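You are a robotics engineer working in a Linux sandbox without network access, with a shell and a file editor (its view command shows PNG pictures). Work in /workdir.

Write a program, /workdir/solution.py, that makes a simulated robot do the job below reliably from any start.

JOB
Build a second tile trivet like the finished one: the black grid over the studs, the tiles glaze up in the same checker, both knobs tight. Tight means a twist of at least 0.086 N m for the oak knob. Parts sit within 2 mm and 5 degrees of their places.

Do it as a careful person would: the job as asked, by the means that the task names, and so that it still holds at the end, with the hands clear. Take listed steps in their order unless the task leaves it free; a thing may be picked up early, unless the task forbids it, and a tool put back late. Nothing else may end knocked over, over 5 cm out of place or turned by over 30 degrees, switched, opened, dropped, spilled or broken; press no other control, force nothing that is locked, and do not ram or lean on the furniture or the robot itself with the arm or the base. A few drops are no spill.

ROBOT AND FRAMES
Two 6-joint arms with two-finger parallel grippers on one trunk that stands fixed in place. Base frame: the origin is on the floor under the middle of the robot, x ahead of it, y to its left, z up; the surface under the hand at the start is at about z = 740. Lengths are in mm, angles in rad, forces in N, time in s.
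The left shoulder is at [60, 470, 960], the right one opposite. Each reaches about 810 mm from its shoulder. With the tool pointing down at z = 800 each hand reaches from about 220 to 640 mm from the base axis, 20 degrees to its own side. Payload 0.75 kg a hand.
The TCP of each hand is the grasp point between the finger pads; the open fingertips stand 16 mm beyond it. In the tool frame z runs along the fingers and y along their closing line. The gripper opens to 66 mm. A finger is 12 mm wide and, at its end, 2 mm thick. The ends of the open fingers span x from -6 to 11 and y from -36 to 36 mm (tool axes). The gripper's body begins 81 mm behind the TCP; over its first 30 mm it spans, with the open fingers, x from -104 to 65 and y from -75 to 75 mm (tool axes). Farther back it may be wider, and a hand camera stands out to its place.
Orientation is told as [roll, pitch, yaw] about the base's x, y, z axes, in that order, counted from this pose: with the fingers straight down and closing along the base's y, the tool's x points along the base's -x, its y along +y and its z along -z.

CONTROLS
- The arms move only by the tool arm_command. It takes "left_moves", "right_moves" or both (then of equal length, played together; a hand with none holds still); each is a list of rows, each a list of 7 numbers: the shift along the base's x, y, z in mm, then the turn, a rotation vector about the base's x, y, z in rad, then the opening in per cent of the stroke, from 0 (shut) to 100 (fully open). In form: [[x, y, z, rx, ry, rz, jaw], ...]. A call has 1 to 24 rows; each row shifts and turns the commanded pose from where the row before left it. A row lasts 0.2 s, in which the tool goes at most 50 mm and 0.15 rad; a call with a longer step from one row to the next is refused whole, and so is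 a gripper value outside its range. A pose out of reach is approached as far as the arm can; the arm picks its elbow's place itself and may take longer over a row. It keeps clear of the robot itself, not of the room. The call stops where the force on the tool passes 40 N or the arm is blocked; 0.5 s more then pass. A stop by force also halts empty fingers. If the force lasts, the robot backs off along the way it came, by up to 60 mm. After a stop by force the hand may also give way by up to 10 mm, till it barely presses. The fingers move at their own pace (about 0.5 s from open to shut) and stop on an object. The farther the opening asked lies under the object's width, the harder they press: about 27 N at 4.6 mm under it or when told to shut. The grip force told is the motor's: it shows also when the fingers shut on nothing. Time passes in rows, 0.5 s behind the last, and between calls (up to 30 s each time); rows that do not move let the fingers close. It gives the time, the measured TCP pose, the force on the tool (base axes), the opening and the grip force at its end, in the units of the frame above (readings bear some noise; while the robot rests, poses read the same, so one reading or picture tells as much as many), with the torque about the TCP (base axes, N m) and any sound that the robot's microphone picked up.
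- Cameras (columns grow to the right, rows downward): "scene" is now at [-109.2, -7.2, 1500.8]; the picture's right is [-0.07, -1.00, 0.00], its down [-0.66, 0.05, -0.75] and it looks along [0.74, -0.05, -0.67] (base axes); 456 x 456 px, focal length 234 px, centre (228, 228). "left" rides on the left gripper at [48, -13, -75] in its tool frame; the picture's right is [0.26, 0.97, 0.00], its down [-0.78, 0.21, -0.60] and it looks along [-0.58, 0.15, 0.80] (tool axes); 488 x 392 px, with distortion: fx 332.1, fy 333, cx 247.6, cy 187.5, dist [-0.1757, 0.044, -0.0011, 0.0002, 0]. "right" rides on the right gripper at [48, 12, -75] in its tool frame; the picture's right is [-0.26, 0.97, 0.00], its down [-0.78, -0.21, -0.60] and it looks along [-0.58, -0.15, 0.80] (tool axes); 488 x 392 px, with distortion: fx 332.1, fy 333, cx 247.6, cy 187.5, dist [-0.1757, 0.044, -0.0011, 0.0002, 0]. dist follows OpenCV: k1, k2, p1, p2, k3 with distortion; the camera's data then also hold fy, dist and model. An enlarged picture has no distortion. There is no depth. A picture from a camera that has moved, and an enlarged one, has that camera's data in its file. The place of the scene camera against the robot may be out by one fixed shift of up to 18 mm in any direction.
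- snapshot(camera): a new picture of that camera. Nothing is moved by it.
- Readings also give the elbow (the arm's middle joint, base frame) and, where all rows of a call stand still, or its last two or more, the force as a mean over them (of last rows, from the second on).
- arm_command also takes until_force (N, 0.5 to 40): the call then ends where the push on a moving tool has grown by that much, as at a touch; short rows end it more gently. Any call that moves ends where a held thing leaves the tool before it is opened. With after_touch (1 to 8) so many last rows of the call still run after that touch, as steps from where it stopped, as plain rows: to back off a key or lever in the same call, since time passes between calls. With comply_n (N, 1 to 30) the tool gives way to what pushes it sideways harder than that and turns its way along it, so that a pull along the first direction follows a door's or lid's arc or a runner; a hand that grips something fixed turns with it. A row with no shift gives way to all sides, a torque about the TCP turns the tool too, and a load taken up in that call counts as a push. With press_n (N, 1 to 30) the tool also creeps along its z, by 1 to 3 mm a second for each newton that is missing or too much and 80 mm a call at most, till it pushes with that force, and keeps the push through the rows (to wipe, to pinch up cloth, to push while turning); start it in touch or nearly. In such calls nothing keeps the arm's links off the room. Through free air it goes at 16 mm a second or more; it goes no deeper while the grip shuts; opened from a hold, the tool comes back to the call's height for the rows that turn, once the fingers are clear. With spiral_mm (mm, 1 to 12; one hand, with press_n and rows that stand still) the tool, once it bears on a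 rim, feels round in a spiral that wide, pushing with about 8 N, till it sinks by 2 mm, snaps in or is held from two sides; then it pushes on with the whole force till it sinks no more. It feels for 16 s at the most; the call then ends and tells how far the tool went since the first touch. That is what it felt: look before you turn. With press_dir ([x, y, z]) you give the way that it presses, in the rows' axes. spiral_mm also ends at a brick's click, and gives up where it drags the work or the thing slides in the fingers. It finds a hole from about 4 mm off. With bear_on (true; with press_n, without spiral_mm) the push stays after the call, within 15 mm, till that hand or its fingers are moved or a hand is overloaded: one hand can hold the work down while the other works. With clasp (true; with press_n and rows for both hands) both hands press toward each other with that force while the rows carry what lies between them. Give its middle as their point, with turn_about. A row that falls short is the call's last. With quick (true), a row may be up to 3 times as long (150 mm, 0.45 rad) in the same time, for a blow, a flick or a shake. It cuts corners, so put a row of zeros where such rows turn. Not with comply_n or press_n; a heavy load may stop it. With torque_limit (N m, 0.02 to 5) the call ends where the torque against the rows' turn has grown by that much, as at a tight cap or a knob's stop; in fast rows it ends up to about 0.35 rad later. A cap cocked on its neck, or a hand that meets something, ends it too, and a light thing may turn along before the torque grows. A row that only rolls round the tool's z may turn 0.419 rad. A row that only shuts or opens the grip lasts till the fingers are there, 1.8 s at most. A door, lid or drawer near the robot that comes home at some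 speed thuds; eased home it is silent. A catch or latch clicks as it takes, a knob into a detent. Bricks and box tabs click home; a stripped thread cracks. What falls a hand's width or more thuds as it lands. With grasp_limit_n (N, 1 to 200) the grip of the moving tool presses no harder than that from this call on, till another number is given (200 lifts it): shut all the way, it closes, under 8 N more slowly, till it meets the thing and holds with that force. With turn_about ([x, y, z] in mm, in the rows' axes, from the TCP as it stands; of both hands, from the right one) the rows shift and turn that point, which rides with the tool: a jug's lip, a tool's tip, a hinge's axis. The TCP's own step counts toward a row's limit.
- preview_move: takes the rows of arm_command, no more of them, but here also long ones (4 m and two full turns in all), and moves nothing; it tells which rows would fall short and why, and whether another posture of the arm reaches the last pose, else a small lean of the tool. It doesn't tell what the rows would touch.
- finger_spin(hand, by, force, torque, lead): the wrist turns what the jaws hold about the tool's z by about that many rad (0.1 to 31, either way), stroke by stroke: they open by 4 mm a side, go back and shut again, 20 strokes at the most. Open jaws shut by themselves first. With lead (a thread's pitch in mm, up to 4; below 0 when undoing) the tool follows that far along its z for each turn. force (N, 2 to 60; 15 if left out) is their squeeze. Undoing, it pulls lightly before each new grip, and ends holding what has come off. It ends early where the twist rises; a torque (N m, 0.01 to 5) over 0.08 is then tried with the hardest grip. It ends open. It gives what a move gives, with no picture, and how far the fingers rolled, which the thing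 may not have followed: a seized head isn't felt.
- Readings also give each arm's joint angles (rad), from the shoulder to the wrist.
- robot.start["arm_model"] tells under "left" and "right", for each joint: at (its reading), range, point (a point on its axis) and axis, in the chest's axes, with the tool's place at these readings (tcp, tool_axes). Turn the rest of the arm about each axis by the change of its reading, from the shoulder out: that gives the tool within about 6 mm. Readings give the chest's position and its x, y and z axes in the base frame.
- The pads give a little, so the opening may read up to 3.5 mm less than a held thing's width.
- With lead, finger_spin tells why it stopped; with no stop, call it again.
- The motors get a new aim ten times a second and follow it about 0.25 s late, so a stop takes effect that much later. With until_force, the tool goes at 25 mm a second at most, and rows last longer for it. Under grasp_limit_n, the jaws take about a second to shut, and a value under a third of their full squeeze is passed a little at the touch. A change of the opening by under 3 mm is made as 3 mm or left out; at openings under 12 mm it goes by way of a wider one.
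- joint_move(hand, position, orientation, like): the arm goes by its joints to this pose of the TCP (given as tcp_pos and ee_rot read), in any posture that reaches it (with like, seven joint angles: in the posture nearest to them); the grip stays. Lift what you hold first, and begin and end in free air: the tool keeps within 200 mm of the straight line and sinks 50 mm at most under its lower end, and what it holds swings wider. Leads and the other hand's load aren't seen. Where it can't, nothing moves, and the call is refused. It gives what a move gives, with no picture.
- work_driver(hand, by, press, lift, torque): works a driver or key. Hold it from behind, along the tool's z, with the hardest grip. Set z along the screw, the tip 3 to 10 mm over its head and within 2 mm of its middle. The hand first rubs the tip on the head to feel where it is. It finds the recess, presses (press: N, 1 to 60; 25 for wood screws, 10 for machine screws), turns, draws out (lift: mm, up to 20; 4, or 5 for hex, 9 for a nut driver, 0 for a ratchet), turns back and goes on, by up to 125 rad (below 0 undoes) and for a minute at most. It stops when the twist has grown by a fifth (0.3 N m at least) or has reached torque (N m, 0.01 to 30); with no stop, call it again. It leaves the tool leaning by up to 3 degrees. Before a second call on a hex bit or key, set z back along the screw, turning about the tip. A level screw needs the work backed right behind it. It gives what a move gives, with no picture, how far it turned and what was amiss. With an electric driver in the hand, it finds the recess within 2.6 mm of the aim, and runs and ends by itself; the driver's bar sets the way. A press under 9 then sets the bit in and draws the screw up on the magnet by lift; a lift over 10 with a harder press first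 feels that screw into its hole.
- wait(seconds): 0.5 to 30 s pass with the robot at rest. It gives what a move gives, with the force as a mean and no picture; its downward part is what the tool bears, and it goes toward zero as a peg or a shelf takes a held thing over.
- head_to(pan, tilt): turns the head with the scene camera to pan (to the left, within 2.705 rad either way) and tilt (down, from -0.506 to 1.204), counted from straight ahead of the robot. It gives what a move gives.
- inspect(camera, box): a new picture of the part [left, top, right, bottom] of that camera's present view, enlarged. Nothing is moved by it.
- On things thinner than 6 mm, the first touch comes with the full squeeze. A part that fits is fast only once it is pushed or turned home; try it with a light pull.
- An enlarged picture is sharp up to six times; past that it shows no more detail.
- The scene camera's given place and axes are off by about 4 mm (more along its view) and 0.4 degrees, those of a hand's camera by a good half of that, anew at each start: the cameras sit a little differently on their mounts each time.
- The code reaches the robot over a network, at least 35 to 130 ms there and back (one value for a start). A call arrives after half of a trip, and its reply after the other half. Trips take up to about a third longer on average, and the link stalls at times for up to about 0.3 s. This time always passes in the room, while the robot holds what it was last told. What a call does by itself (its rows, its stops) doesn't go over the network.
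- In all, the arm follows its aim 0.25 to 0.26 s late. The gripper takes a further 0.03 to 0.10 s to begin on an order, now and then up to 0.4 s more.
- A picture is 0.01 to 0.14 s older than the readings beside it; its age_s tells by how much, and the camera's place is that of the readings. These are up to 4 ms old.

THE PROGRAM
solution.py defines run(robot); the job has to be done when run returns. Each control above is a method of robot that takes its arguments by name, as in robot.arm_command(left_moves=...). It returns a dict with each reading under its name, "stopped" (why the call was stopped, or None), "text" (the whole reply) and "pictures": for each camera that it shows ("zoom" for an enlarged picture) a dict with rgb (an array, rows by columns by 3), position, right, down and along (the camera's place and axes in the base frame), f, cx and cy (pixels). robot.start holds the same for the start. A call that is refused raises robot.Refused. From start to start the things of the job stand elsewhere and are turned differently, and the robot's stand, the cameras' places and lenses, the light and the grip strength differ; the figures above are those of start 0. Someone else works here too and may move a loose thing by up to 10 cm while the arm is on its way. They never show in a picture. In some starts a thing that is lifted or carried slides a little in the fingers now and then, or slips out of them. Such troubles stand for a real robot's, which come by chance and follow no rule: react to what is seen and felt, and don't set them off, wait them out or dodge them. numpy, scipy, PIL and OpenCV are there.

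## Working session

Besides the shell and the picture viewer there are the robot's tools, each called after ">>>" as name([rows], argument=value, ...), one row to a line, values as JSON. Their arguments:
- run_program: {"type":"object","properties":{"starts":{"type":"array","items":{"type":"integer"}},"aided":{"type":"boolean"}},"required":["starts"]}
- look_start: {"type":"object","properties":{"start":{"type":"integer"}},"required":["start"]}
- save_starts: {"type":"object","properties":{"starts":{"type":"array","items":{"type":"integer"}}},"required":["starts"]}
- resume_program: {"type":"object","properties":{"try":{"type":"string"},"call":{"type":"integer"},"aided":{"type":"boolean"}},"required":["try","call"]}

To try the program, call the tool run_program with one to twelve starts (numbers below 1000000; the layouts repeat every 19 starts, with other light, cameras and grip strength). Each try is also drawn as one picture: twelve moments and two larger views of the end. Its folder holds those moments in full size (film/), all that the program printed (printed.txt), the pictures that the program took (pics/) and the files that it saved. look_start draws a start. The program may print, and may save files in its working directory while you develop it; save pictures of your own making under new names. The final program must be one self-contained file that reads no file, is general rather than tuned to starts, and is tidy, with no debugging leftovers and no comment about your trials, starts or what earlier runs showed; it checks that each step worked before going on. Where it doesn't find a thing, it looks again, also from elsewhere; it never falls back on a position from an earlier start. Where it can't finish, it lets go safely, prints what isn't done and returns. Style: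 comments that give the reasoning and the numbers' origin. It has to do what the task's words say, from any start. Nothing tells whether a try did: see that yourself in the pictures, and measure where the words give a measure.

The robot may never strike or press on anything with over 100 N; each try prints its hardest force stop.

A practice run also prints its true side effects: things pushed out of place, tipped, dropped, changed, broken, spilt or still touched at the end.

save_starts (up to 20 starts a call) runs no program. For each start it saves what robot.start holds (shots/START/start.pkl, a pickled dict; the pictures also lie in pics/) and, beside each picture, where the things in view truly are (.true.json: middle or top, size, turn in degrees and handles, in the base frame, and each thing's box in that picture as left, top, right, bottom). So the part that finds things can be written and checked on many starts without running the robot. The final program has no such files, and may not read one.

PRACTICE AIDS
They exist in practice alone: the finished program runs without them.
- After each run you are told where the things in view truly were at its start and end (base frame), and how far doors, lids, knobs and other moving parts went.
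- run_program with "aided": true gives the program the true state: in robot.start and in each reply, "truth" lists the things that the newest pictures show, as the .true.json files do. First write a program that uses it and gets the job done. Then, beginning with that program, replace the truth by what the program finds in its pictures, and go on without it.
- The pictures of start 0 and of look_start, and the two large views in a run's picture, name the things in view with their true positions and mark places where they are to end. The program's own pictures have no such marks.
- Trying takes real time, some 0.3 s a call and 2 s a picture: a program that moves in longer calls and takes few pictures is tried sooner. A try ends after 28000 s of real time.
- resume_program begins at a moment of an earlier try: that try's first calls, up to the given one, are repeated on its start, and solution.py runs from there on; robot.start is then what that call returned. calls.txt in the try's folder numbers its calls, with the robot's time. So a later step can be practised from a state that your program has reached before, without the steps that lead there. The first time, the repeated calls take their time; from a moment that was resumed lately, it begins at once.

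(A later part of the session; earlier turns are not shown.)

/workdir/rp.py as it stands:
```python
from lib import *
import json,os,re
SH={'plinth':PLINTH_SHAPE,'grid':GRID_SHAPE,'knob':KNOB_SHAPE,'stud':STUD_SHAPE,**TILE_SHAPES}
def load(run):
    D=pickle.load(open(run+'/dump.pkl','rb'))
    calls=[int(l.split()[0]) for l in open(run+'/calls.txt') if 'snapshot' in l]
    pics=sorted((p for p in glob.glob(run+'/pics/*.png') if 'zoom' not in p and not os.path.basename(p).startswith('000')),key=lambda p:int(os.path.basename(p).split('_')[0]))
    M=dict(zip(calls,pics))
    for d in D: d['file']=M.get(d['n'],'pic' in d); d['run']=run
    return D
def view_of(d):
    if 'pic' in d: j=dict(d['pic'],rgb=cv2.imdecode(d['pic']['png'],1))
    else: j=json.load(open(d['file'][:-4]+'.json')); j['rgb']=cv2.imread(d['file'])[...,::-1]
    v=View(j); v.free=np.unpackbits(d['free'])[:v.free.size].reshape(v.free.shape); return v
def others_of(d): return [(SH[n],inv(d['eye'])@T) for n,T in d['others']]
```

```bash
cd /workdir && sed -n 371,701p dev/h_job.py; cat dev/z_log.py
```

```text
            toll, way = cheapest(ways, lambda way: np.mean([crowding(*step) for step in way]) / 2
                                 + norm(np.diff(way[:, :2], axis=0)).sum() / 500)
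            poses = [flat_pose(x, y, TABLE, angle) for x, y, angle in way]
            for arm in self.arms:
                for hold in TAB_HOLDS:
                    tools = [T @ hold for T in poses[::2]]
                    cost = toll + 0.3 * abs(yaw - here[2]) + max(effort(arm, T, OPEN) for T in tools)
                    if cost < np.inf and abs(np.diff([arm.posture(T) for T in tools], axis=0)).max() < 2:
                        options.append(Plan(cost, arm, self.plinth, hold, poses))
        return cheapest(options, lambda plan: plan.cost)[1]

    def drag(self, plan):
        """Draw the plinth over the table by one of its tabs."""
        arm, plinth = plan.arm, self.plinth
        self.use(arm)
        arm.jaw = OPEN
        arm.travel(raised(plinth.pose @ plan.hold, 70), CRUISE)
        self.see_plate(arm, arm.look(), plinth)
        self.grab(arm, plinth, plan.hold)
        self.held = self.held._replace(goal=None)
        arm.push([self.tool_for(raised(T, 2)) for T in plan.goal[1:]], 10)
        arm.settle(self.tool_for(plan.goal[-1]), 3.0, 100, 2)
        self.release(OPEN)

    # ---- the grid

    def lay_grid(self):
        grid, plinth = self.grid, self.plinth
        plan = plan_carry(self.arms, [Sighting(GRID_SHAPE, grid.pose, 1)], GRID_HOLDS,
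                          raised(plinth.pose, PLINTH_TOP), self.loose)
        if plan is None:
            raise Trouble('no arm reaches both the grid and the plinth')
        arm, hold, seat = plan.arm, inv(grid.pose) @ plan.part.pose @ plan.hold, inv(plinth.pose) @ plan.goal
        seat = seat @ inv(plan.part.pose) @ grid.pose
        self.use(arm)
        arm.jaw = opening_for(GRID_SHAPE)
        arm.travel(raised(grid.pose @ hold, 90), CRUISE)
        self.see_plate(arm, arm.look(), grid)
        arm.move(raised(grid.pose @ hold, 25), 15)
        self.see_plate(arm, arm.look(), grid)
        self.grab(arm, grid, hold)
        arm.move(raised(arm.pose, 30), 8)
        T = self.tool_for(raised(plinth.pose @ seat, STUD + 18))
        arm.travel(T, T[2, 3])
        self.see_from_head(arm)
        self.held = self.held._replace(goal=None)
        if any(self.thread_grid(seat) for _ in range(3)):
            self.swing_grid(seat)
        self.release(14)

    def see_from_head(self, arm):
        """The held grid hides the plinth from the hand; the head sees both in one picture."""
        self.see_held(arm.look())
        view = self.head.look(self.plinth_corners(), 1400)
        into = inv(self.head.camera.pose) @ arm.pose
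        view.cover(apply(into, [(x, y, z) for x in (-104, 70) for y in (-75, 75) for z in (-60, -240)]), 4)
        view.cover(apply(into, [(x, y, z) for x in (-25, 25) for y in (-30, 30) for z in (0, -60)]), 4)
        self.plinth.loosen(lying(0.5, 0.003, 0, 0))
        self.grid.see(view, self.head.camera)
        self.see_plate(self.head, view, self.plinth)

    def thread_grid(self, seat):
        """One attempt to lower the held grid over the studs; tells whether at least one of them went in."""
        arm = self.held.arm

        def over(height):
            return self.tool_for(raised(self.plinth.pose @ seat, height))

        arm.move(over(STUD + 5), 6)
        self.see_from_head(arm)
        arm.settle(over(STUD + 3), 0.9, STUD_X)
        arm.push([over(STUD - 6)], 2)
        if arm.position[2] > over(STUD - 3.5)[2, 3]:
            arm.send([np.zeros(6)] * 2, press_n=5, spiral_mm=4, press_dir=[0, 0, -1])
        self.touched()
        return arm.position[2] < over(STUD - 2.5)[2, 3]

    def swing_grid(self, seat):
        """Let go of the grid, and nudge it to either side with the open fingers in its pockets.

        The holes have half a mm of play, so often just one has its stud. The grid then swings round that
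        stud, which takes the other hole over the other stud, and drops by its own weight.
        """
        arm, T = self.held.arm, self.plinth.pose @ seat
        arm.grip(WIDTHS[GRID_SHAPE] + 8)
        middle = self.tool_for(raised(T, 7))
        fingers = apply(inv(T) @ middle, np.vstack([finger_section(arm.jaw, 1, back) for back in (0, 8)]))[:, 1]
        shifts = (POCKET / 2 + 5 - fingers.max(), -POCKET / 2 - 5 - fingers.min(), 0)
        arm.push([middle] + [nudged(middle, np.r_[T[:3, 1] * shift, 0, 0, 0]) for shift in shifts], 2)

    # ---- the tiles and the knobs

    def plan_fetch(self, parts, holds, goal):
        """Where no arm reaches both a part and its goal, the other arm hands it on by setting it down on a tile."""
        shape, obstacles = parts[0].shape, self.fitted() + self.loose
        plan = plan_carry(self.arms, parts, holds, goal, obstacles)
        if plan is not None and plan.cost < 3.5:
            return plan
        tops = [raised(self.seat(pocket), TILE_TOP) for pocket in self.filled]
        relays = [(plan_carry([giver], parts, KNOB_HOLDS if shape is KNOB_SHAPE else holds, top, obstacles),
                   plan_carry([taker], [Sighting(shape, top, 1)], holds, goal, []))
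                  for top in tops for giver, taker in (self.arms, self.arms[::-1])]
        cost, relay = cheapest(relays, lambda pair: pair[0].cost + pair[1].cost if all(pair) else np.inf)
        return relay[0] if cost < (plan.cost if plan else np.inf) else plan

    def fetch(self, parts, holds, plate, place):
        """Take one of these parts so that it can go to a place on the plate; gives that place, turned to suit."""
        def plan_for(parts):
            plan = self.plan_fetch(parts, holds, plate.pose @ place)
            if plan is None:
                raise Trouble('a part is out of reach')
            return plan

        for _ in range(3):
            plan = plan_for([self.approach(plan_for(parts))])
            goal = inv(plate.pose) @ plan.goal
            self.take(plan)
            plan.arm.move(raised(plan.arm.pose, 30), 10)
            if norm(goal[:3, 3] - place[:3, 3]) < 6:
                return goal
            self.carry(plate, goal, 35)
            self.set_down(plate.pose @ goal)
            parts = [Sighting(self.piece.shape, self.piece.pose, 1)]
            self.loose += parts
        raise Trouble('a part could not be handed on')

    def fill_pockets(self):
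        """Clear away the topmost tile that has fallen astray; if there is none, set tile after tile."""
        tiles = self.gather([TILE_SHAPES['cream'], TILE_SHAPES['green']], len(POCKETS - self.filled))
        # On its board, a tile's middle is 16 mm over the table.
        strays = [tile for tile in tiles if not upright(tile) or middle_of(tile)[2] > TABLE + 25
                  or plate_gap(self.plinth.pose, middle_of(tile)) < 15]
        if strays:
            return self.set_aside(max(strays, key=lambda tile: middle_of(tile)[2]))
        while self.filled != POCKETS:
            self.set_tile(*self.next_tile())

    def next_tile(self):
        """Which pocket to fill next, and the tiles to choose from."""
        for pocket in sorted(self.bare, key=lambda pocket: norm(self.seat(pocket)[:3, 3] - self.arms[0].pivots[1])):
            parts = [part for part in self.loose if part.shape is TILE_SHAPES[self.pattern[pocket]]]
            if parts and self.plan_fetch(parts, TILE_HOLDS, self.seat(pocket)):
                return pocket, parts
        raise Trouble('no tile for a free pocket is in view and in reach')

    def slide_in(self, seat):
        """Set the held tile into a pocket (its seat in the grid's frame).

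        The pocket has about 1 mm of play, less than the hand's own scatter. So the tile is dipped in by
        one corner, 2.5 mm short of the pocket's corner each way, and slid on till both walls stop it.
        Then it is square over the pocket, and is levelled and pressed home.
        """
        arm = self.held.arm

        def stage(*place):
            return self.tool_for(dipped(arm, self.grid.pose @ seat, *place))

        arm.move(stage(-2.5, GRID_TOP + 10), 12)
        self.look_over()
        arm.settle(stage(-2.5, GRID_TOP + 2.5), 1.3)
        way = arm.way_through([stage(5, GRID_TOP + 0.5), stage(3, 0, 0.06), stage(1, -3, 0)], 2)
        self.held = self.held._replace(goal=None)
        arm.follow(way)
        self.touched()

    def set_tile(self, pocket, parts):
        seat = self.fetch(parts, TILE_HOLDS, self.grid, pocket_pose(np.eye(4), pocket))
        arm = self.held.arm
        self.carry(self.grid, seat, 40)
        self.slide_in(seat)
        self.release(back=70)
        self.bare.remove(pocket)
        self.set_filled(self.filled | {pocket})
        view = arm.look()
        self.see_plate(arm, view, self.grid)
        if not self.check_tile(view, arm.camera, pocket)[0]:
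            self.set_filled(self.filled - {pocket})
            raise Trouble('a tile does not lie flat in its pocket')

    def thread_knob(self, seat, shift):
        """One attempt to push the held knob onto its stud; tells whether it sank by the 6 mm of plain bore."""
        arm = self.held.arm

        def over(height):
            return self.tool_for(self.plinth.pose @ seat @ pose(shift + UP * height))

        arm.move(over(STUD_END + 6), 12)
        self.look_over()
        arm.settle(over(STUD_END + 3), 0.6, 0)
        arm.push([over(0)], 2)
        self.touched()
        self.look_over()
        return (inv(self.plinth.pose @ seat) @ self.piece.pose)[2, 3] < STUD_END - 3

    def regrip(self, T):
        """Open, roll back, and shut on the knob at T again. A few mm off, the fingers find its middle by themselves."""
        arm = self.held.arm
        arm.grip(opening_for(KNOB_SHAPE) - 3)
        arm.roll(-1.6 - arm.wrist)
        goal = T @ SPINNING_HOLD
        goal = pose(goal[:3, 3], rot(UP * (yaw_of(arm.pose) - yaw_of(goal))) @ goal[:3, :3])
        miss = twist_between(arm.pose, goal)
        if norm(miss[:3]) > 3.5 or norm(miss[3:]) > 0.07:
            arm.settle(goal, 1.5, 0, 2)
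            arm.relax()
        arm.grip(0)
        if abs(arm.width - WIDTHS[KNOB_SHAPE]) > 5:
            raise Trouble('a knob has come off its stud')

    def tighten(self, x):
        """Screw the held knob down, stroke by stroke, till the wrist stalls on it."""
        arm, turned = self.held.arm, 0.0
        self.held = self.held._replace(goal=None)
        height = (inv(self.stud(x)) @ self.piece.pose)[2, 3].clip(0, STUD_END - 6)
        arm.relax()
        askew = twist_between(self.piece.local, inv(SPINNING_HOLD))
        if norm(askew[:2]) > 3 or norm(askew[3:5]) > 0.07:       # it has slid in the fingers
            self.regrip(raised(self.stud(x), height))
        for _ in range(24):      # the thread has a pitch of 1 mm and takes about 35 rad, or 11 strokes
            stroke = min(3.3, 2.8 - arm.wrist)
            short = arm.roll(stroke, torque_limit=0.12)
            # The wrist lags by 0.02 rad at the most when it runs free; each 0.015 rad more is 0.1 N m.
            if short > 0.04 and arm.roll(0.1) > 0.035:
                return
            turned += stroke - short
            self.regrip(raised(self.stud(x), max(0.0, height - turned / (2 * np.pi))))
        raise Trouble('a knob does not get tight')

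    def put_on(self, knobs, x):
        """Fetch one of the knobs and push it onto the stud at x."""
        seat = self.fetch(knobs, [SPINNING_HOLD], self.plinth, inv(self.plinth.pose) @ self.stud(x))
        view = self.carry(self.plinth, seat, 45)
        # The grid has play on the studs, so the stud itself has to be seen.
        self.pin.put(self.stud(x), np.full(6, 1e-3), self.plinth)
        self.pin.see(view, self.held.arm.camera, [self.piece])
        if not any(self.thread_knob(seat, 1.5 * shift) for shift in [0 * UP] + SIDES):
            raise Trouble('a knob does not go onto its stud')

    def screw_knob(self):
        """Finish a knob that is on its stud already, or else screw on the next; one that has fallen is stood up first."""
        studs = [x for x in STUDS if x not in self.tight]
        knobs = self.gather([KNOB_SHAPE], len(studs))
        standing = [knob for knob in knobs if tilt_of(knob.pose) < 0.2]
        begun = [(x, knob) for x in studs for knob in standing if norm(knob.pose[:2, 3] - self.stud(x)[:2, 3]) < 7]
        fallen = [knob for knob in knobs if tilt_of(knob.pose) >= 0.2]
        if begun:
            x, knob = begun[0]
            plan = plan_carry(self.arms, [knob], [SPINNING_HOLD], knob.pose, [])
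            if plan is None:
                raise Trouble('a stud is out of reach')
            self.take(plan)
        elif fallen:
            return self.set_aside(fallen[0])
        elif standing:
            x = studs[0]
            self.put_on(standing, x)
        else:
            raise Trouble('a knob is not to be seen')
        arm = self.held.arm
        self.tighten(x)
        self.touched()
        self.release(14, back=50)
        view = arm.look()
        self.see_plate(arm, view, self.grid)
        seen = try_pose(view, arm.camera.pose, KNOB_SHAPE, self.stud(x), lying(1.5, 0.01, 3, 0.01), self.around(self.stud(x)))
        if seen.support < 0.6 or (inv(self.stud(x)) @ seen.pose)[2, 3] > 3:
            raise Trouble('a knob is not down on the grid')
        self.tight.add(x)

    # ---- all of it

    def undone(self):
        """What is left to do, in words."""
        tiles, knobs = len(POCKETS - self.filled), len(STUDS) - len(self.tight)
        return ', '.join(words for words, left in (('the grid is not over the studs', not self.grid_on),
                                                   (f'{tiles} of the tiles not set', tiles),
                                                   (f'{knobs} of the knobs not tight', knobs)) if left)

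    def work(self):
        """Look over the table and do the next stage of the job. Tells whether all was found done."""
        self.take_stock()
        if not self.grid_on:
            plan = self.plan_drag() if self.drags < 3 else None
            if plan:
                self.drags += 1
                self.drag(plan)
            else:
                self.lay_grid()
        elif self.filled != POCKETS:
            self.fill_pockets()
        elif len(self.tight) < len(STUDS):
            self.screw_knob()
        else:
            return True
        return False

    def let_go(self):
        """After a step that failed: put back what is still held, unless it has met the trivet, and open the hands."""
        try:
            if self.held:
                arm, body, home = self.held.arm, self.held.part, self.held.goal
                arm.relax()
                if home is None or abs(arm.width - WIDTHS[body.shape]) > 4:
                    self.release()
                else:
                    arm.travel(self.tool_for(raised(home, 30)), self.tool_for(raised(body.pose, TABLE + 60 - body.position[2]))[2, 3])
                    self.set_down(home)
        except (Trouble, self.robot.Refused):
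            pass
        if self.held:
            self.held.part.put(self.held.part.pose, np.ones(6))
            self.held = None
        for arm in self.arms:
            if arm.jaw == 0:
                arm.grip(min(OPEN, arm.width + 10))


def run(robot):
    job, history = Job(robot), []
    # It gives up once a dozen rounds have ended with the same things left to do.
    while history.count(job.undone()) < 12:
        try:
            if job.work():
                return
        except (Trouble, robot.Refused) as trouble:
            print('Starting over from a new look:', trouble)
            job.let_go()
        history.append(job.undone())
    for arm in job.arms:
        arm.park()
    print('Not done:', job.undone() or 'the last check of the trivet')


# ================= development harness
import time, traceback, functools, pickle
np.set_printoptions(suppress=True, linewidth=200, precision=2)
LOG = dict(depth=0, clock=0, calls=0, n=0, view=None, im=None, truth=None)
LINES = []; DUMP = []
def say(*a): LINES.append(f"{LOG['calls']:4d} {LOG['clock']:5.0f} " + '  ' * LOG['depth'] + ' '.join(str(x) for x in a))
def show(T): return f"{T[:3,3].round(1)} yaw{np.degrees(yaw_of(T)):.1f} tilt{np.degrees(tilt_of(T)):.1f}"
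def name(s): return {PLINTH_SHAPE:'plinth',GRID_SHAPE:'grid',KNOB_SHAPE:'knob',STUD_SHAPE:'stud',TILE_SHAPES['green']:'green',TILE_SHAPES['cream']:'cream'}.get(s,'grid')
class Spy:
    def __init__(s, robot):
        s.r = robot; s.Refused = robot.Refused; s.start = dict(robot.start); LOG['truth'] = s.start.get('truth')
        if 'arm_model' not in s.start or s.start['clock'] > 0.5:
            s.start = dict(robot.wait(seconds=2)); s.start['arm_model'] = MODEL; LOG['resumed'] = True
            s.start['pictures'] = {h: robot.snapshot(camera=h)['pictures'][h] for h in ('left', 'right')}
    def __getattr__(s, n):
        def f(**k):
            r = getattr(s.r, n)(**k); LOG['calls'] += 1; LOG['clock'] = r.get('clock', LOG['clock'])
            if r.get('truth'): LOG['truth'] = r['truth']
            t = [l for l in r['text'].split('\n') if l and not l.startswith(('left_', 'right_', 'chest', 'head', 'clock', 'stops so', 'left joints', 'right joints', 'picture', 'truth'))]
            if t and n not in ('snapshot', 'inspect', 'head_to'): say('>>', n, ' | '.join(t)[:300])
            return r
        return f
def flush():
    if LOG['im'] is not None: cv2.imwrite(f"d{LOG['n']:04d}.jpg", LOG['im'], [cv2.IMWRITE_JPEG_QUALITY, 85])
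    LOG['im'] = LOG['view'] = None
def paint(view, shape, T, others, ok):
    if LOG['view'] is not view:
        flush(); LOG['view'] = view; LOG['n'] = LOG['calls']; LOG['im'] = view.colour.clip(0, 255).astype(np.uint8)[..., ::-1].copy()
    o = Outline(view, shape, T, others)
    if len(o.pixels):
        for u, f in zip(o.pixels, sample(view.free, o.pixels[:, None], cv2.INTER_NEAREST)[:, 0]):
            if f: cv2.circle(LOG['im'], (int(u[0] * 16), int(u[1] * 16)), 10, (255, 0, 255) if ok else (0, 0, 255), -1, cv2.LINE_AA, 4)
def wrap_method(cls, n, before=None, after=None):
    f = getattr(cls, n)
    def g(s, *a, **k):
        if before: say(n, before(s, *a, **k))
        LOG['depth'] += bool(before)
        try: r = f(s, *a, **k)
        finally: LOG['depth'] -= bool(before)
        if after: say(n + ':', after(s, r, *a, **k))
        return r
    setattr(cls, n, g)
_vi = View.__init__
def vi(s, p): _vi(s, p); s.raw = p
View.__init__ = vi
def keep(v):
    if not hasattr(v, 'kept'): v.kept = dict({k: x for k, x in v.raw.items() if k != 'rgb'}, png=cv2.imencode('.png', np.clip(v.raw['rgb'], 0, 255).astype(np.uint8), [cv2.IMWRITE_PNG_COMPRESSION, 1])[1])
    return v.kept
_see = Body.see
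def see(s, view, camera, others=(), needed=0.55):
    if view.lens is not None:
        T, sl = s.belief.relation(camera, s); DUMP.append(dict(pic=keep(view), kind='held' if isinstance(s.parent, Arm) else 'see', n=LOG['calls'], free=np.packbits(view.free), eye=camera.pose, shape=name(s.shape), T=T, spread=sl @ s.belief.cov @ sl.T, others=[(name(o.shape), o.pose) for o in others if o is not s]))
    T0 = inv(camera.pose) @ s.pose; ok = _see(s, view, camera, others, needed); T = inv(camera.pose) @ s.pose; d = twist_between(T0, T)
    paint(view, s.shape, T, [(o.shape, inv(camera.pose) @ o.pose) for o in others if o is not s], ok)
    say(f"see {name(s.shape)} {s.support:.2f} d{norm(d[:3]):.1f}/{np.degrees(norm(d[3:])):.1f}", show(s.pose) if not isinstance(s.parent, Arm) else 'held ' + show(inv(s.local)))
    return ok
Body.see = see
_bs = best_stance
def best_stance(view, eye, shape, stances, middles, others=(), *a, **k):
    r = _bs(view, eye, shape, stances, middles, others, *a, **k)
    if view.lens is not None: DUMP.append(dict(pic=keep(view), kind='stance', n=LOG['calls'], free=np.packbits(view.free), eye=eye, shape=name(shape), middles=middles, others=[(name(o.shape), o.pose) for o in others], out=r.pose))
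    paint(view, shape, inv(eye) @ r.pose, [(o.shape, inv(eye) @ o.pose) for o in others], r.support > .6)
    if view.lens is not None: say(f"stance {name(r.shape)} {r.support:.2f} off{(middle_of(r)-np.mean(middles,0)).round()}", show(r.pose), true_near(middle_of(r), 'knob' if shape is KNOB_SHAPE else ' tile') or '')
    return r
def miss(a, T):
    m = twist_between(T @ pose(FINGERTIP), a.pose @ pose(FINGERTIP)); return f"miss{m[:3].round(1)} {np.degrees(m[3:]).round(1)} F{a.force.round(0)}"
wrap_method(Arm, 'settle', None, lambda s, r, T, *a, **k: f"{r} " + miss(s, T))
wrap_method(Arm, 'push', None, lambda s, r, P, *a: miss(s, P[-1]))
wrap_method(Arm, 'travel', None, lambda s, r, T, h: f"{s.side} " + miss(s, raised(T, max(0, h - T[2, 3]))))
wrap_method(Arm, 'grip', None, lambda s, r, o: f"{o:.0f} -> {s.width}")
wrap_method(Job, 'take_stock', lambda s: '', lambda s, r: f"edge {s.survey.edge} on {s.grid_on} filled {len(s.filled)} loose " + ' '.join(f"{name(p.shape)[0]}{p.pose[:3,3].round().astype(int)}{p.support:.2f}" for p in s.loose))
wrap_method(Job, 'grab', lambda s, arm, body, hold: f"{arm.side} {name(body.shape)} tilt{np.degrees(np.arcsin(-(body.pose@hold)[2,0])):.0f} q{arm.joints}")
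wrap_method(Job, 'release', lambda s, *a, **k: 'at ' + show(s.held.part.pose))
for _n in ('drag', 'lay_grid', 'set_tile', 'screw_knob', 'set_aside', 'put_on', 'set_down', 'slide_in', 'thread_grid', 'swing_grid', 'thread_knob', 'tighten'):
    wrap_method(Job, _n, lambda s, *a: (f"cost {a[0].cost:.1f} to " + show(a[0].goal[-1]) if isinstance(a[0], Plan) else str(a[0])[:12]) if a else '')
_fp = Job.find_plates
def fp(s, survey):
    if LOG.pop('resumed', 0):
        P = survey.plinths()[:1]; G = [g for g in survey.grids() if g[0, 3] < 560 and abs(g[1, 3]) < 190]
        if G and (not P or norm(G[0][:2, 3] - P[0][:2, 3]) < 25):
            s.read_model(survey, survey.grids()); s.plinth.put(G[0], lying(6, .05)); s.grid.put(raised(G[0], PLINTH_TOP), lying(.4, .003, .1, .001), s.plinth)
            s.set_filled({p for p in POCKETS if survey.colour_at(s.seat(p), TILE_TOP, 6) == s.pattern[p]})
            if 'REF' in globals():
                d = pickle.load(open(REF, 'rb'))[0]; r = Survey(View(dict(d['pic'], rgb=cv2.imdecode(d['pic']['png'], 1))), s.head.camera); tk = [(s.model, 45), (d['plinth'], 10)]
                P = inv(d['eye']) @ d['plinth']
                if d['plinth'][:3, 0] @ s.plinth.pose[:3, 0] < 0: P = P @ spun(np.pi)
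                s.complete = Stock(r, P, r.tiles(tk) + r.knobs(tk)); s.piece.put(s.plinth.pose, [1] * 6)
    _fp(s, survey)
Job.find_plates = fp
def truth(*names):
    say('TRUE', ' | '.join(f"{t['name'][-6:]} {t['centre']} y{t['yaw']} t{t['tilt']}" + str({k: v for k, v in t.items() if k not in ('name', 'centre', 'yaw', 'tilt', 'size', 'box', 'foot_top_z')} or '') for t in LOG['truth'] or [] if any(n in t['name'] for n in names)))
wrap_method(Arm, 'roll', None, lambda s, r, a, *_, **k: f"{a:.2f} short {r:.3f} lag {s.sense*(s.aim[5]-s.joints[5]):.3f} M{s.moment[2]} w{s.width} at{s.position.round(1)}")
wrap_method(Job, 'thread_knob', None, lambda s, r, seat, sh: f"{r} {(inv(s.plinth.pose @ seat) @ s.piece.pose)[:3, 3]}")
wrap_method(Job, 'thread_grid', None, lambda s, r, seat: f"{r} {show(inv(s.plinth.pose @ seat) @ s.grid.pose)}")
def true_near(p, word):
    c = [t for t in LOG['truth'] or [] if word in t['name'] and 'board' not in t['name']]
    t = min(c, key=lambda t: norm(np.array(t['centre']) - p), default=None)
    return t and f"TRUE z{t['centre'][2]:.0f} t{t['tilt']}"
_tp = try_pose
def try_pose(view, eye, shape, T, sigmas, others=()):
    LOG['tp'] = r = _tp(view, eye, shape, T, sigmas, others)
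    if shape is KNOB_SHAPE and sigmas[0] == 1.5:
        paint(view, shape, inv(eye) @ r.pose, [], True); say(f'knob check {r.support:.2f}', (inv(T) @ r.pose)[:3, 3], true_near(T[:3, 3], 'knob') or '')
    return r
_ct = Job.check_tile
def ct(s, view, camera, pocket):
    out = _ct(s, view, camera, pocket); seat = s.seat(pocket); r = LOG['tp']; l = inv(seat) @ r.pose
    paint(view, r.shape, inv(camera.pose) @ r.pose, [(o.shape, inv(camera.pose) @ o.pose) for o in s.around(seat)], out[0])
    say('check', 'head' if view.lens is None else 'hand', pocket, out[0], f"{r.support:.2f} xy{norm(l[:2,3]):.1f} z{l[2,3]:.1f} t{np.degrees(tilt_of(l)):.1f} y{np.degrees(yaw_of(l)):.1f}", true_near(seat[:3, 3], ' tile') or '')
    return out
Job.check_tile = ct
_pt = plan_turn
def plan_turn(*a):
    t = time.process_time(); p = _pt(*a)
    if p: say(f'turn cost {p.cost:.1f} {p.arm.side} lean {np.degrees(np.arcsin(-(p.part.pose@p.hold)[2,0])):.0f}>{np.degrees(np.arcsin(-(p.goal@p.hold)[2,0])):.0f}', show(p.part.pose), '->', show(p.goal), f'{time.process_time()-t:.0f}s')
    return p
wrap_method(Job, 'gather', lambda s, sh, n: n, lambda s, r, *a: ' '.join(f"{name(p.shape)[0]}{middle_of(p).round().astype(int)}t{np.degrees(tilt_of(p.pose)):.0f}" for p in r))
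_Trouble = Trouble.__init__
Trouble.__init__ = lambda s, m: (say('TROUBLE', m), _Trouble(s, m))[1]
_run = run
def run(robot):
    t = time.process_time()
    try: _run(Spy(robot))
    except Exception: say('EXC', traceback.format_exc()[-500:])
    pickle.dump(DUMP, open('dump.pkl', 'wb')); flush(); say('cpu', round(time.process_time() - t)); open('log.txt', 'w').write('\n'.join(LINES) + '\n')
    print('\n'.join(l[:110] for l in LINES if 'EXC' in l or 'cpu' in l)[-700:])
```

```bash
cd /workdir && cat build.sh fn.sh sm.py t11.py lib.py; ./build.sh; ls runs | tail -20
```

```text
#!/bin/bash
cd /workdir
if [ "$1" = final ]; then cat dev/[a-h]_*.py > solution.py; else
{ cat dev/[a-h]_*.py; python -c "
import pickle;print('MODEL =',repr(pickle.load(open('shots/0/start.pkl','rb'))['arm_model']))"; cat dev/z_log.py $1; } > solution.py; fi
python -m py_compile solution.py && wc -l solution.py
show () 
{ 
    awk -v a=$2 -v b=$3 '$1>=a && $1<=b' runs/$1/log.txt | sed 's/  */ /g' | cut -c1-${4:-130}
}
import sys,glob,re
for r in sys.argv[1:]:
  for d in sorted(glob.glob(f'runs/{r}_*'),key=lambda d:int(d.split('start')[-1])):
    try: L=open(d+'/log.txt').read().split('\n')
    except Exception as e: print(d,'no log'); continue
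    print('==',d,L[-2].strip(), 'grid tries',sum('thread_grid:' in l for l in L),'knob tries',sum('thread_knob:' in l for l in L),'tiles',sum('set_tile' in l for l in L), 'stock',sum('take_stock:' in l for l in L))
    for l in L:
        if 'TROUBLE' in l or 'EXC' in l or ('>>' in l and 'torque' not in l and 'joint_move' not in l): print('   ',re.sub(r'\s+',' ',l)[:150])
from rp import *
import multiprocessing as mp
def cam(T): return Body(Belief(),T,[1]*6)
RUN=sys.argv[1]; D={d['n']:d for d in pickle.load(open(f'runs/{RUN}/dump.pkl','rb')) if d['kind']=='stance'}
d0=pickle.load(open('runs/028_start4/drops.pkl','rb'))[-1]; S=Survey(View(dict(d0['pic'],rgb=cv2.imdecode(d0['pic']['png'],1))),cam(d0['eye']))
def survey_at(n): return S
def one(n):
    d=D[n]; v=view_of(d); known=[Sighting(SH[a],T,1) for a,T in d['others']]; C=Colours(v,cam(d['eye']),S.table_near(d['middles'][1])); shape=SH[d['shape']]
    def judge(seen): return plausible(glazed(seen,[survey_at(n),C],known),known)
    f=best_stance(v,d['eye'],shape,stances_of(shape),d['middles'],known,7,judge); im=canvas(v); draw(im,v,shape,inv(d['eye'])@f.pose); cv2.putText(im,f'{n} {f.support:.2f}',(125,110),0,.6,(0,0,255),2)
    return f"{n} {f.support:.2f} {middle_of(f).round()} t{np.degrees(tilt_of(f.pose)):.0f} {'g' if f.shape is TILE_SHAPES['green'] else 'c'}",im[90:310,120:380]
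if __name__=='__main__':
    R=mp.Pool(2).map(one,eval(sys.argv[2])); print(' | '.join(r[0] for r in R)); cv2.imwrite('v/b.png',tile_images([r[1] for r in R],6))
import glob,pickle,sys,time
for f in sorted(glob.glob('/workdir/dev/[a-h]_*.py')): exec(compile(open(f).read(),f,'exec'))
np.set_printoptions(suppress=True,linewidth=200,precision=2)
def canvas(view,sc=1): return cv2.resize(view.colour.clip(0,255).astype(np.uint8),None,fx=sc,fy=sc,interpolation=cv2.INTER_CUBIC)[...,::-1].copy()
def draw(im,view,shape,T,others=(),sc=1,col=(255,0,255)):
    o=Outline(view,shape,T,others)
    if not len(o.pixels): return
    fr=sample(view.free,o.pixels[:,None],cv2.INTER_NEAREST)[:,0]
    for u,f in zip((o.pixels+.5)*sc-.5,fr):
        if f: cv2.circle(im,(int(u[0]*16),int(u[1]*16)),12,col,-1,cv2.LINE_AA,4)
def tile_images(ims,cols):
    H=max(i.shape[0] for i in ims);W=max(i.shape[1] for i in ims)
    ims=[cv2.copyMakeBorder(i,0,H-i.shape[0],0,W-i.shape[1],0) for i in ims]
    while len(ims)%cols: ims.append(ims[0]*0)
    return np.vstack([np.hstack(ims[i:i+cols]) for i in range(0,len(ims),cols)])
SETS=sorted(glob.glob('/workdir/runs/008_start*'),key=lambda s:int(s.split('start')[1]))
2098 solution.py
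018_start5
019_start5
020_start5
021_start5
022_start5
023_start19
023_start20
023_start21
023_start22
024_start19
024_start22
024_start4
025_start19
026_start22
027_start22
028_start4
029_start4
030_start4
031_start22
032_start4
```

>>> run_program(starts=[0,1,2,3])

```text
start 0: the program ran to its end; ended at 1301 s after 591 calls; force stops 0; side effects: none; picture: runs/033_start0/film.png
truly, at the start (base frame, mm): bare oak plinth middle [530.0, 25.0, 758.0], turned -90.0 degrees; black tile grid middle [435.0, -271.0, 764.0], turned -88.0 degrees; green tile middle [450.0, 355.0, 756.0], turned -89.0 degrees; cream tile middle [421.0, 211.0, 754.0], turned -174.0 degrees; green tile middle [457.0, 282.0, 756.0], turned -82.0 degrees; cream tile middle [537.0, 214.0, 756.0], turned -81.0 degrees; green tile middle [524.0, 362.0, 756.0], turned -86.0 degrees; cream tile middle [530.0, 288.0, 756.0], turned -88.0 degrees; green tile middle [604.0, 294.0, 756.0], turned -85.0 degrees; cream tile middle [610.0, 220.0, 756.0], turned -87.0 degrees; green tile middle [598.0, 368.0, 756.0], turned -83.0 degrees; oak knob middle [367.0, -406.0, 765.0], turned -88.0 degrees; oak knob middle [465.0, -475.0, 756.0], turned -131.0 degrees; tile board middle [530.0, 288.0, 744.0], turned -85.0 degrees; grid board middle [435.0, -271.0, 750.0], turned -88.0 degrees; finished tile trivet middle [788.0, 142.0, 769.0], turned -84.0 degrees
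truly, at the end (base frame, mm): bare oak plinth middle [405.0, 9.0, 758.0], turned -91.0 degrees; black tile grid middle [406.0, 8.0, 762.0], turned 89.0 degrees; green tile middle [349.0, 65.0, 766.0], turned 89.0 degrees; cream tile middle [406.0, 65.0, 766.0], turned -91.0 degrees; green tile middle [431.0, 546.0, 747.0], turned -92.0 degrees; cream tile middle [537.0, 214.0, 756.0], turned -81.0 degrees; green tile middle [465.0, 61.0, 772.0], turned -90.0 degrees; cream tile middle [349.0, 9.0, 766.0], turned -90.0 degrees; green tile middle [604.0, 294.0, 756.0], turned -85.0 degrees; cream tile middle [610.0, 220.0, 756.0], turned -87.0 degrees; green tile middle [598.0, 368.0, 756.0], turned -83.0 degrees; oak knob middle [367.0, -406.0, 765.0], turned -88.0 degrees; oak knob middle [465.0, -475.0, 756.0], turned -131.0 degrees; grid board middle [435.0, -271.0, 750.0], turned -88.0 degrees; tile board middle [530.0, 288.0, 744.0], turned -85.0 degrees
Starting over from a new look: a tile does not lie flat in its pocket
Starting over from a new look: a tile does not lie flat in its pocket
Starting over from a new look: a tile does not lie flat in its pocket
Starting over from a new look: a tile does not lie flat in its pocket
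Starting over from a new look: a tile does not lie flat in its pocket
Starting over from a new look: the left arm does not reach
Starting over from a new look: a tile does not lie flat in its pocket
Starting over from a new look: a tile does not lie flat in its pocket
Not done: 6 of the tiles not set, 2 of the knobs not tight
 591  1301 cpu 416

start 1: the program ran to its end; ended at 1354 s after 676 calls; force stops 0; side effects: none; picture: runs/033_start1/film.png
truly, at the start (base frame, mm): bare oak plinth middle [480.0, 20.0, 758.0], turned -98.0 degrees; black tile grid middle [476.0, -300.0, 764.0], turned -89.0 degrees; green tile middle [426.0, 379.0, 756.0], turned -94.0 degrees; cream tile middle [426.0, 231.0, 756.0], turned -89.0 degrees; green tile middle [426.0, 305.0, 756.0], turned -87.0 degrees; cream tile middle [500.0, 231.0, 756.0], turned -86.0 degrees; green tile middle [500.0, 379.0, 756.0], turned -91.0 degrees; cream tile middle [500.0, 305.0, 756.0], turned -93.0 degrees; green tile middle [589.0, 306.0, 756.0], turned -7.0 degrees; cream tile middle [574.0, 231.0, 756.0], turned -92.0 degrees; green tile middle [574.0, 379.0, 756.0], turned -88.0 degrees; oak knob middle [405.0, -433.0, 765.0], turned -89.0 degrees; oak knob middle [340.0, -455.0, 756.0], turned 175.0 degrees; tile board middle [500.0, 305.0, 744.0], turned -90.0 degrees; grid board middle [476.0, -300.0, 750.0], turned -89.0 degrees
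truly, at the end (base frame, mm): bare oak plinth middle [419.0, -9.0, 758.0], turned -89.0 degrees; black tile grid middle [419.0, -10.0, 762.0], turned 91.0 degrees; green tile middle [474.0, 47.0, 766.0], turned -89.0 degrees; cream tile middle [418.0, 46.0, 766.0], turned -179.0 degrees; green tile middle [363.0, -67.0, 766.0], turned 1.0 degrees; cream tile middle [363.0, -11.0, 766.0], turned -180.0 degrees; green tile middle [362.0, 46.0, 766.0], turned 91.0 degrees; cream tile middle [475.0, -9.0, 766.0], turned -89.0 degrees; green tile middle [476.0, -66.0, 766.0], turned 91.0 degrees; cream tile middle [419.0, -66.0, 766.0], turned -89.0 degrees; green tile middle [419.0, -10.0, 766.0], turned -89.0 degrees; oak knob middle [421.0, -116.0, 781.0], turned -47.0 degrees; oak knob middle [417.0, 97.0, 781.0], turned -48.0 degrees; grid board middle [476.0, -300.0, 750.0], turned -89.0 degrees; tile board middle [500.0, 305.0, 744.0], turned -90.0 degrees
Starting over from a new look: a tile does not lie flat in its pocket
Starting over from a new look: a tile does not lie flat in its pocket
Starting over from a new look: a tile does not lie flat in its pocket
 676  1343 cpu 184

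start 2: the program ran to its end; ended at 5991 s after 1755 calls; force stops 0; side effects: none; picture: runs/033_start2/film.png
truly, at the start (base frame, mm): bare oak plinth middle [494.0, -73.0, 758.0], turned -89.0 degrees; black tile grid middle [385.0, -376.0, 764.0], turned -89.0 degrees; green tile middle [355.0, 258.0, 756.0], turned 30.0 degrees; cream tile middle [342.0, 105.0, 755.0], turned 83.0 degrees; green tile middle [380.0, 187.0, 756.0], turned -85.0 degrees; cream tile middle [456.0, 115.0, 756.0], turned -84.0 degrees; green tile middle [452.0, 263.0, 756.0], turned -89.0 degrees; cream tile middle [454.0, 189.0, 756.0], turned -91.0 degrees; green tile middle [528.0, 191.0, 756.0], turned -88.0 degrees; cream tile middle [557.0, 127.0, 756.0], turned 73.0 degrees; green tile middle [526.0, 265.0, 756.0], turned -86.0 degrees; oak knob middle [314.0, -509.0, 765.0], turned -89.0 degrees; oak knob middle [477.0, -572.0, 756.0], turned 93.0 degrees; tile board middle [454.0, 189.0, 744.0], turned -88.0 degrees; grid board middle [385.0, -376.0, 750.0], turned -89.0 degrees
truly, at the end (base frame, mm): bare oak plinth middle [344.0, -60.0, 758.0], turned -93.0 degrees; black tile grid middle [344.0, -60.0, 762.0], turned 87.0 degrees; green tile middle [403.0, -7.0, 766.0], turned -94.0 degrees; cream tile middle [341.0, -116.0, 766.0], turned -3.0 degrees; green tile middle [291.0, -1.0, 766.0], turned 177.0 degrees; cream tile middle [288.0, -57.0, 766.0], turned -3.0 degrees; green tile middle [344.0, -60.0, 766.0], turned -93.0 degrees; cream tile middle [347.0, -4.0, 766.0], turned 177.0 degrees; green tile middle [396.0, -119.0, 766.0], turned -3.0 degrees; cream tile middle [400.0, -63.0, 766.0], turned 87.0 degrees; green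 tile middle [284.0, -113.0, 766.0], turned 177.0 degrees; oak knob middle [338.0, -167.0, 781.0], turned -61.0 degrees; oak knob middle [349.0, 47.0, 781.0], turned 157.0 degrees; grid board middle [385.0, -376.0, 750.0], turned -89.0 degrees
Starting over from a new look: a tile does not lie flat in its pocket
Starting over from a new look: a tile does not lie flat in its pocket
Starting over from a new look: a tile does not lie flat in its pocket
Starting over from a new look: a part is not where it was
Starting over from a new look: the fingers did not get hold of the part
Starting over from a new look: a tile does not lie flat in its pocket
Starting over from a new look: a tile does not lie flat in its pocket
Starting over from a new look: no tile for a free pocket is in view and in reach
Starting over from a new look: the plinth or the grid is not where it was
Starting over from a new look: a part is not where it was
Starting over from a new look: a tile does not lie flat in its pocket
Starting over from a new look: no tile for a free pocket is in view and in reach
Starting over from a new look: a knob has come off its stud
1755  5974 cpu 3148

start 3: the program ran to its end; ended at 1181 s after 583 calls; force stops 0; side effects: none; picture: runs/033_start3/film.png
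truly, at the start (base frame, mm): bare oak plinth middle [432.0, -78.0, 758.0], turned 135.0 degrees; black tile grid middle [419.0, -399.0, 764.0], turned -92.0 degrees; green tile middle [366.0, 272.0, 756.0], turned -94.0 degrees; cream tile middle [366.0, 124.0, 756.0], turned -89.0 degrees; green tile middle [366.0, 198.0, 756.0], turned -87.0 degrees; cream tile middle [440.0, 124.0, 756.0], turned -86.0 degrees; green tile middle [440.0, 272.0, 756.0], turned -91.0 degrees; cream tile middle [440.0, 198.0, 756.0], turned -93.0 degrees; green tile middle [514.0, 199.0, 756.0], turned -90.0 degrees; cream tile middle [514.0, 125.0, 756.0], turned -92.0 degrees; green tile middle [514.0, 273.0, 756.0], turned -88.0 degrees; oak knob middle [352.0, -564.0, 756.0], turned -106.0 degrees; oak knob middle [452.0, -570.0, 756.0], turned 17.0 degrees; tile board middle [440.0, 198.0, 744.0], turned -90.0 degrees; grid board middle [419.0, -399.0, 750.0], turned -92.0 degrees
truly, at the end (base frame, mm): bare oak plinth middle [357.0, -52.0, 758.0], turned 89.0 degrees; black tile grid middle [357.0, -52.0, 762.0], turned 89.0 degrees; green tile middle [415.0, 3.0, 766.0], turned -2.0 degrees; cream tile middle [358.0, 4.0, 766.0], turned 179.0 degrees; green tile middle [412.0, -109.0, 766.0], turned 89.0 degrees; cream tile middle [414.0, -53.0, 766.0], turned -91.0 degrees; green tile middle [303.0, 5.0, 766.0], turned 89.0 degrees; cream tile middle [302.0, -51.0, 766.0], turned -1.0 degrees; green tile middle [300.0, -106.0, 766.0], turned -91.0 degrees; cream tile middle [357.0, -108.0, 766.0], turned -1.0 degrees; green tile middle [358.0, -52.0, 766.0], turned -91.0 degrees; oak knob middle [354.0, -159.0, 781.0], turned 93.0 degrees; oak knob middle [359.0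, 55.0, 781.0], turned 83.0 degrees; grid board middle [419.0, -399.0, 750.0], turned -92.0 degrees
Starting over from a new look: a tile does not lie flat in its pocket
 583  1172 cpu 112
```

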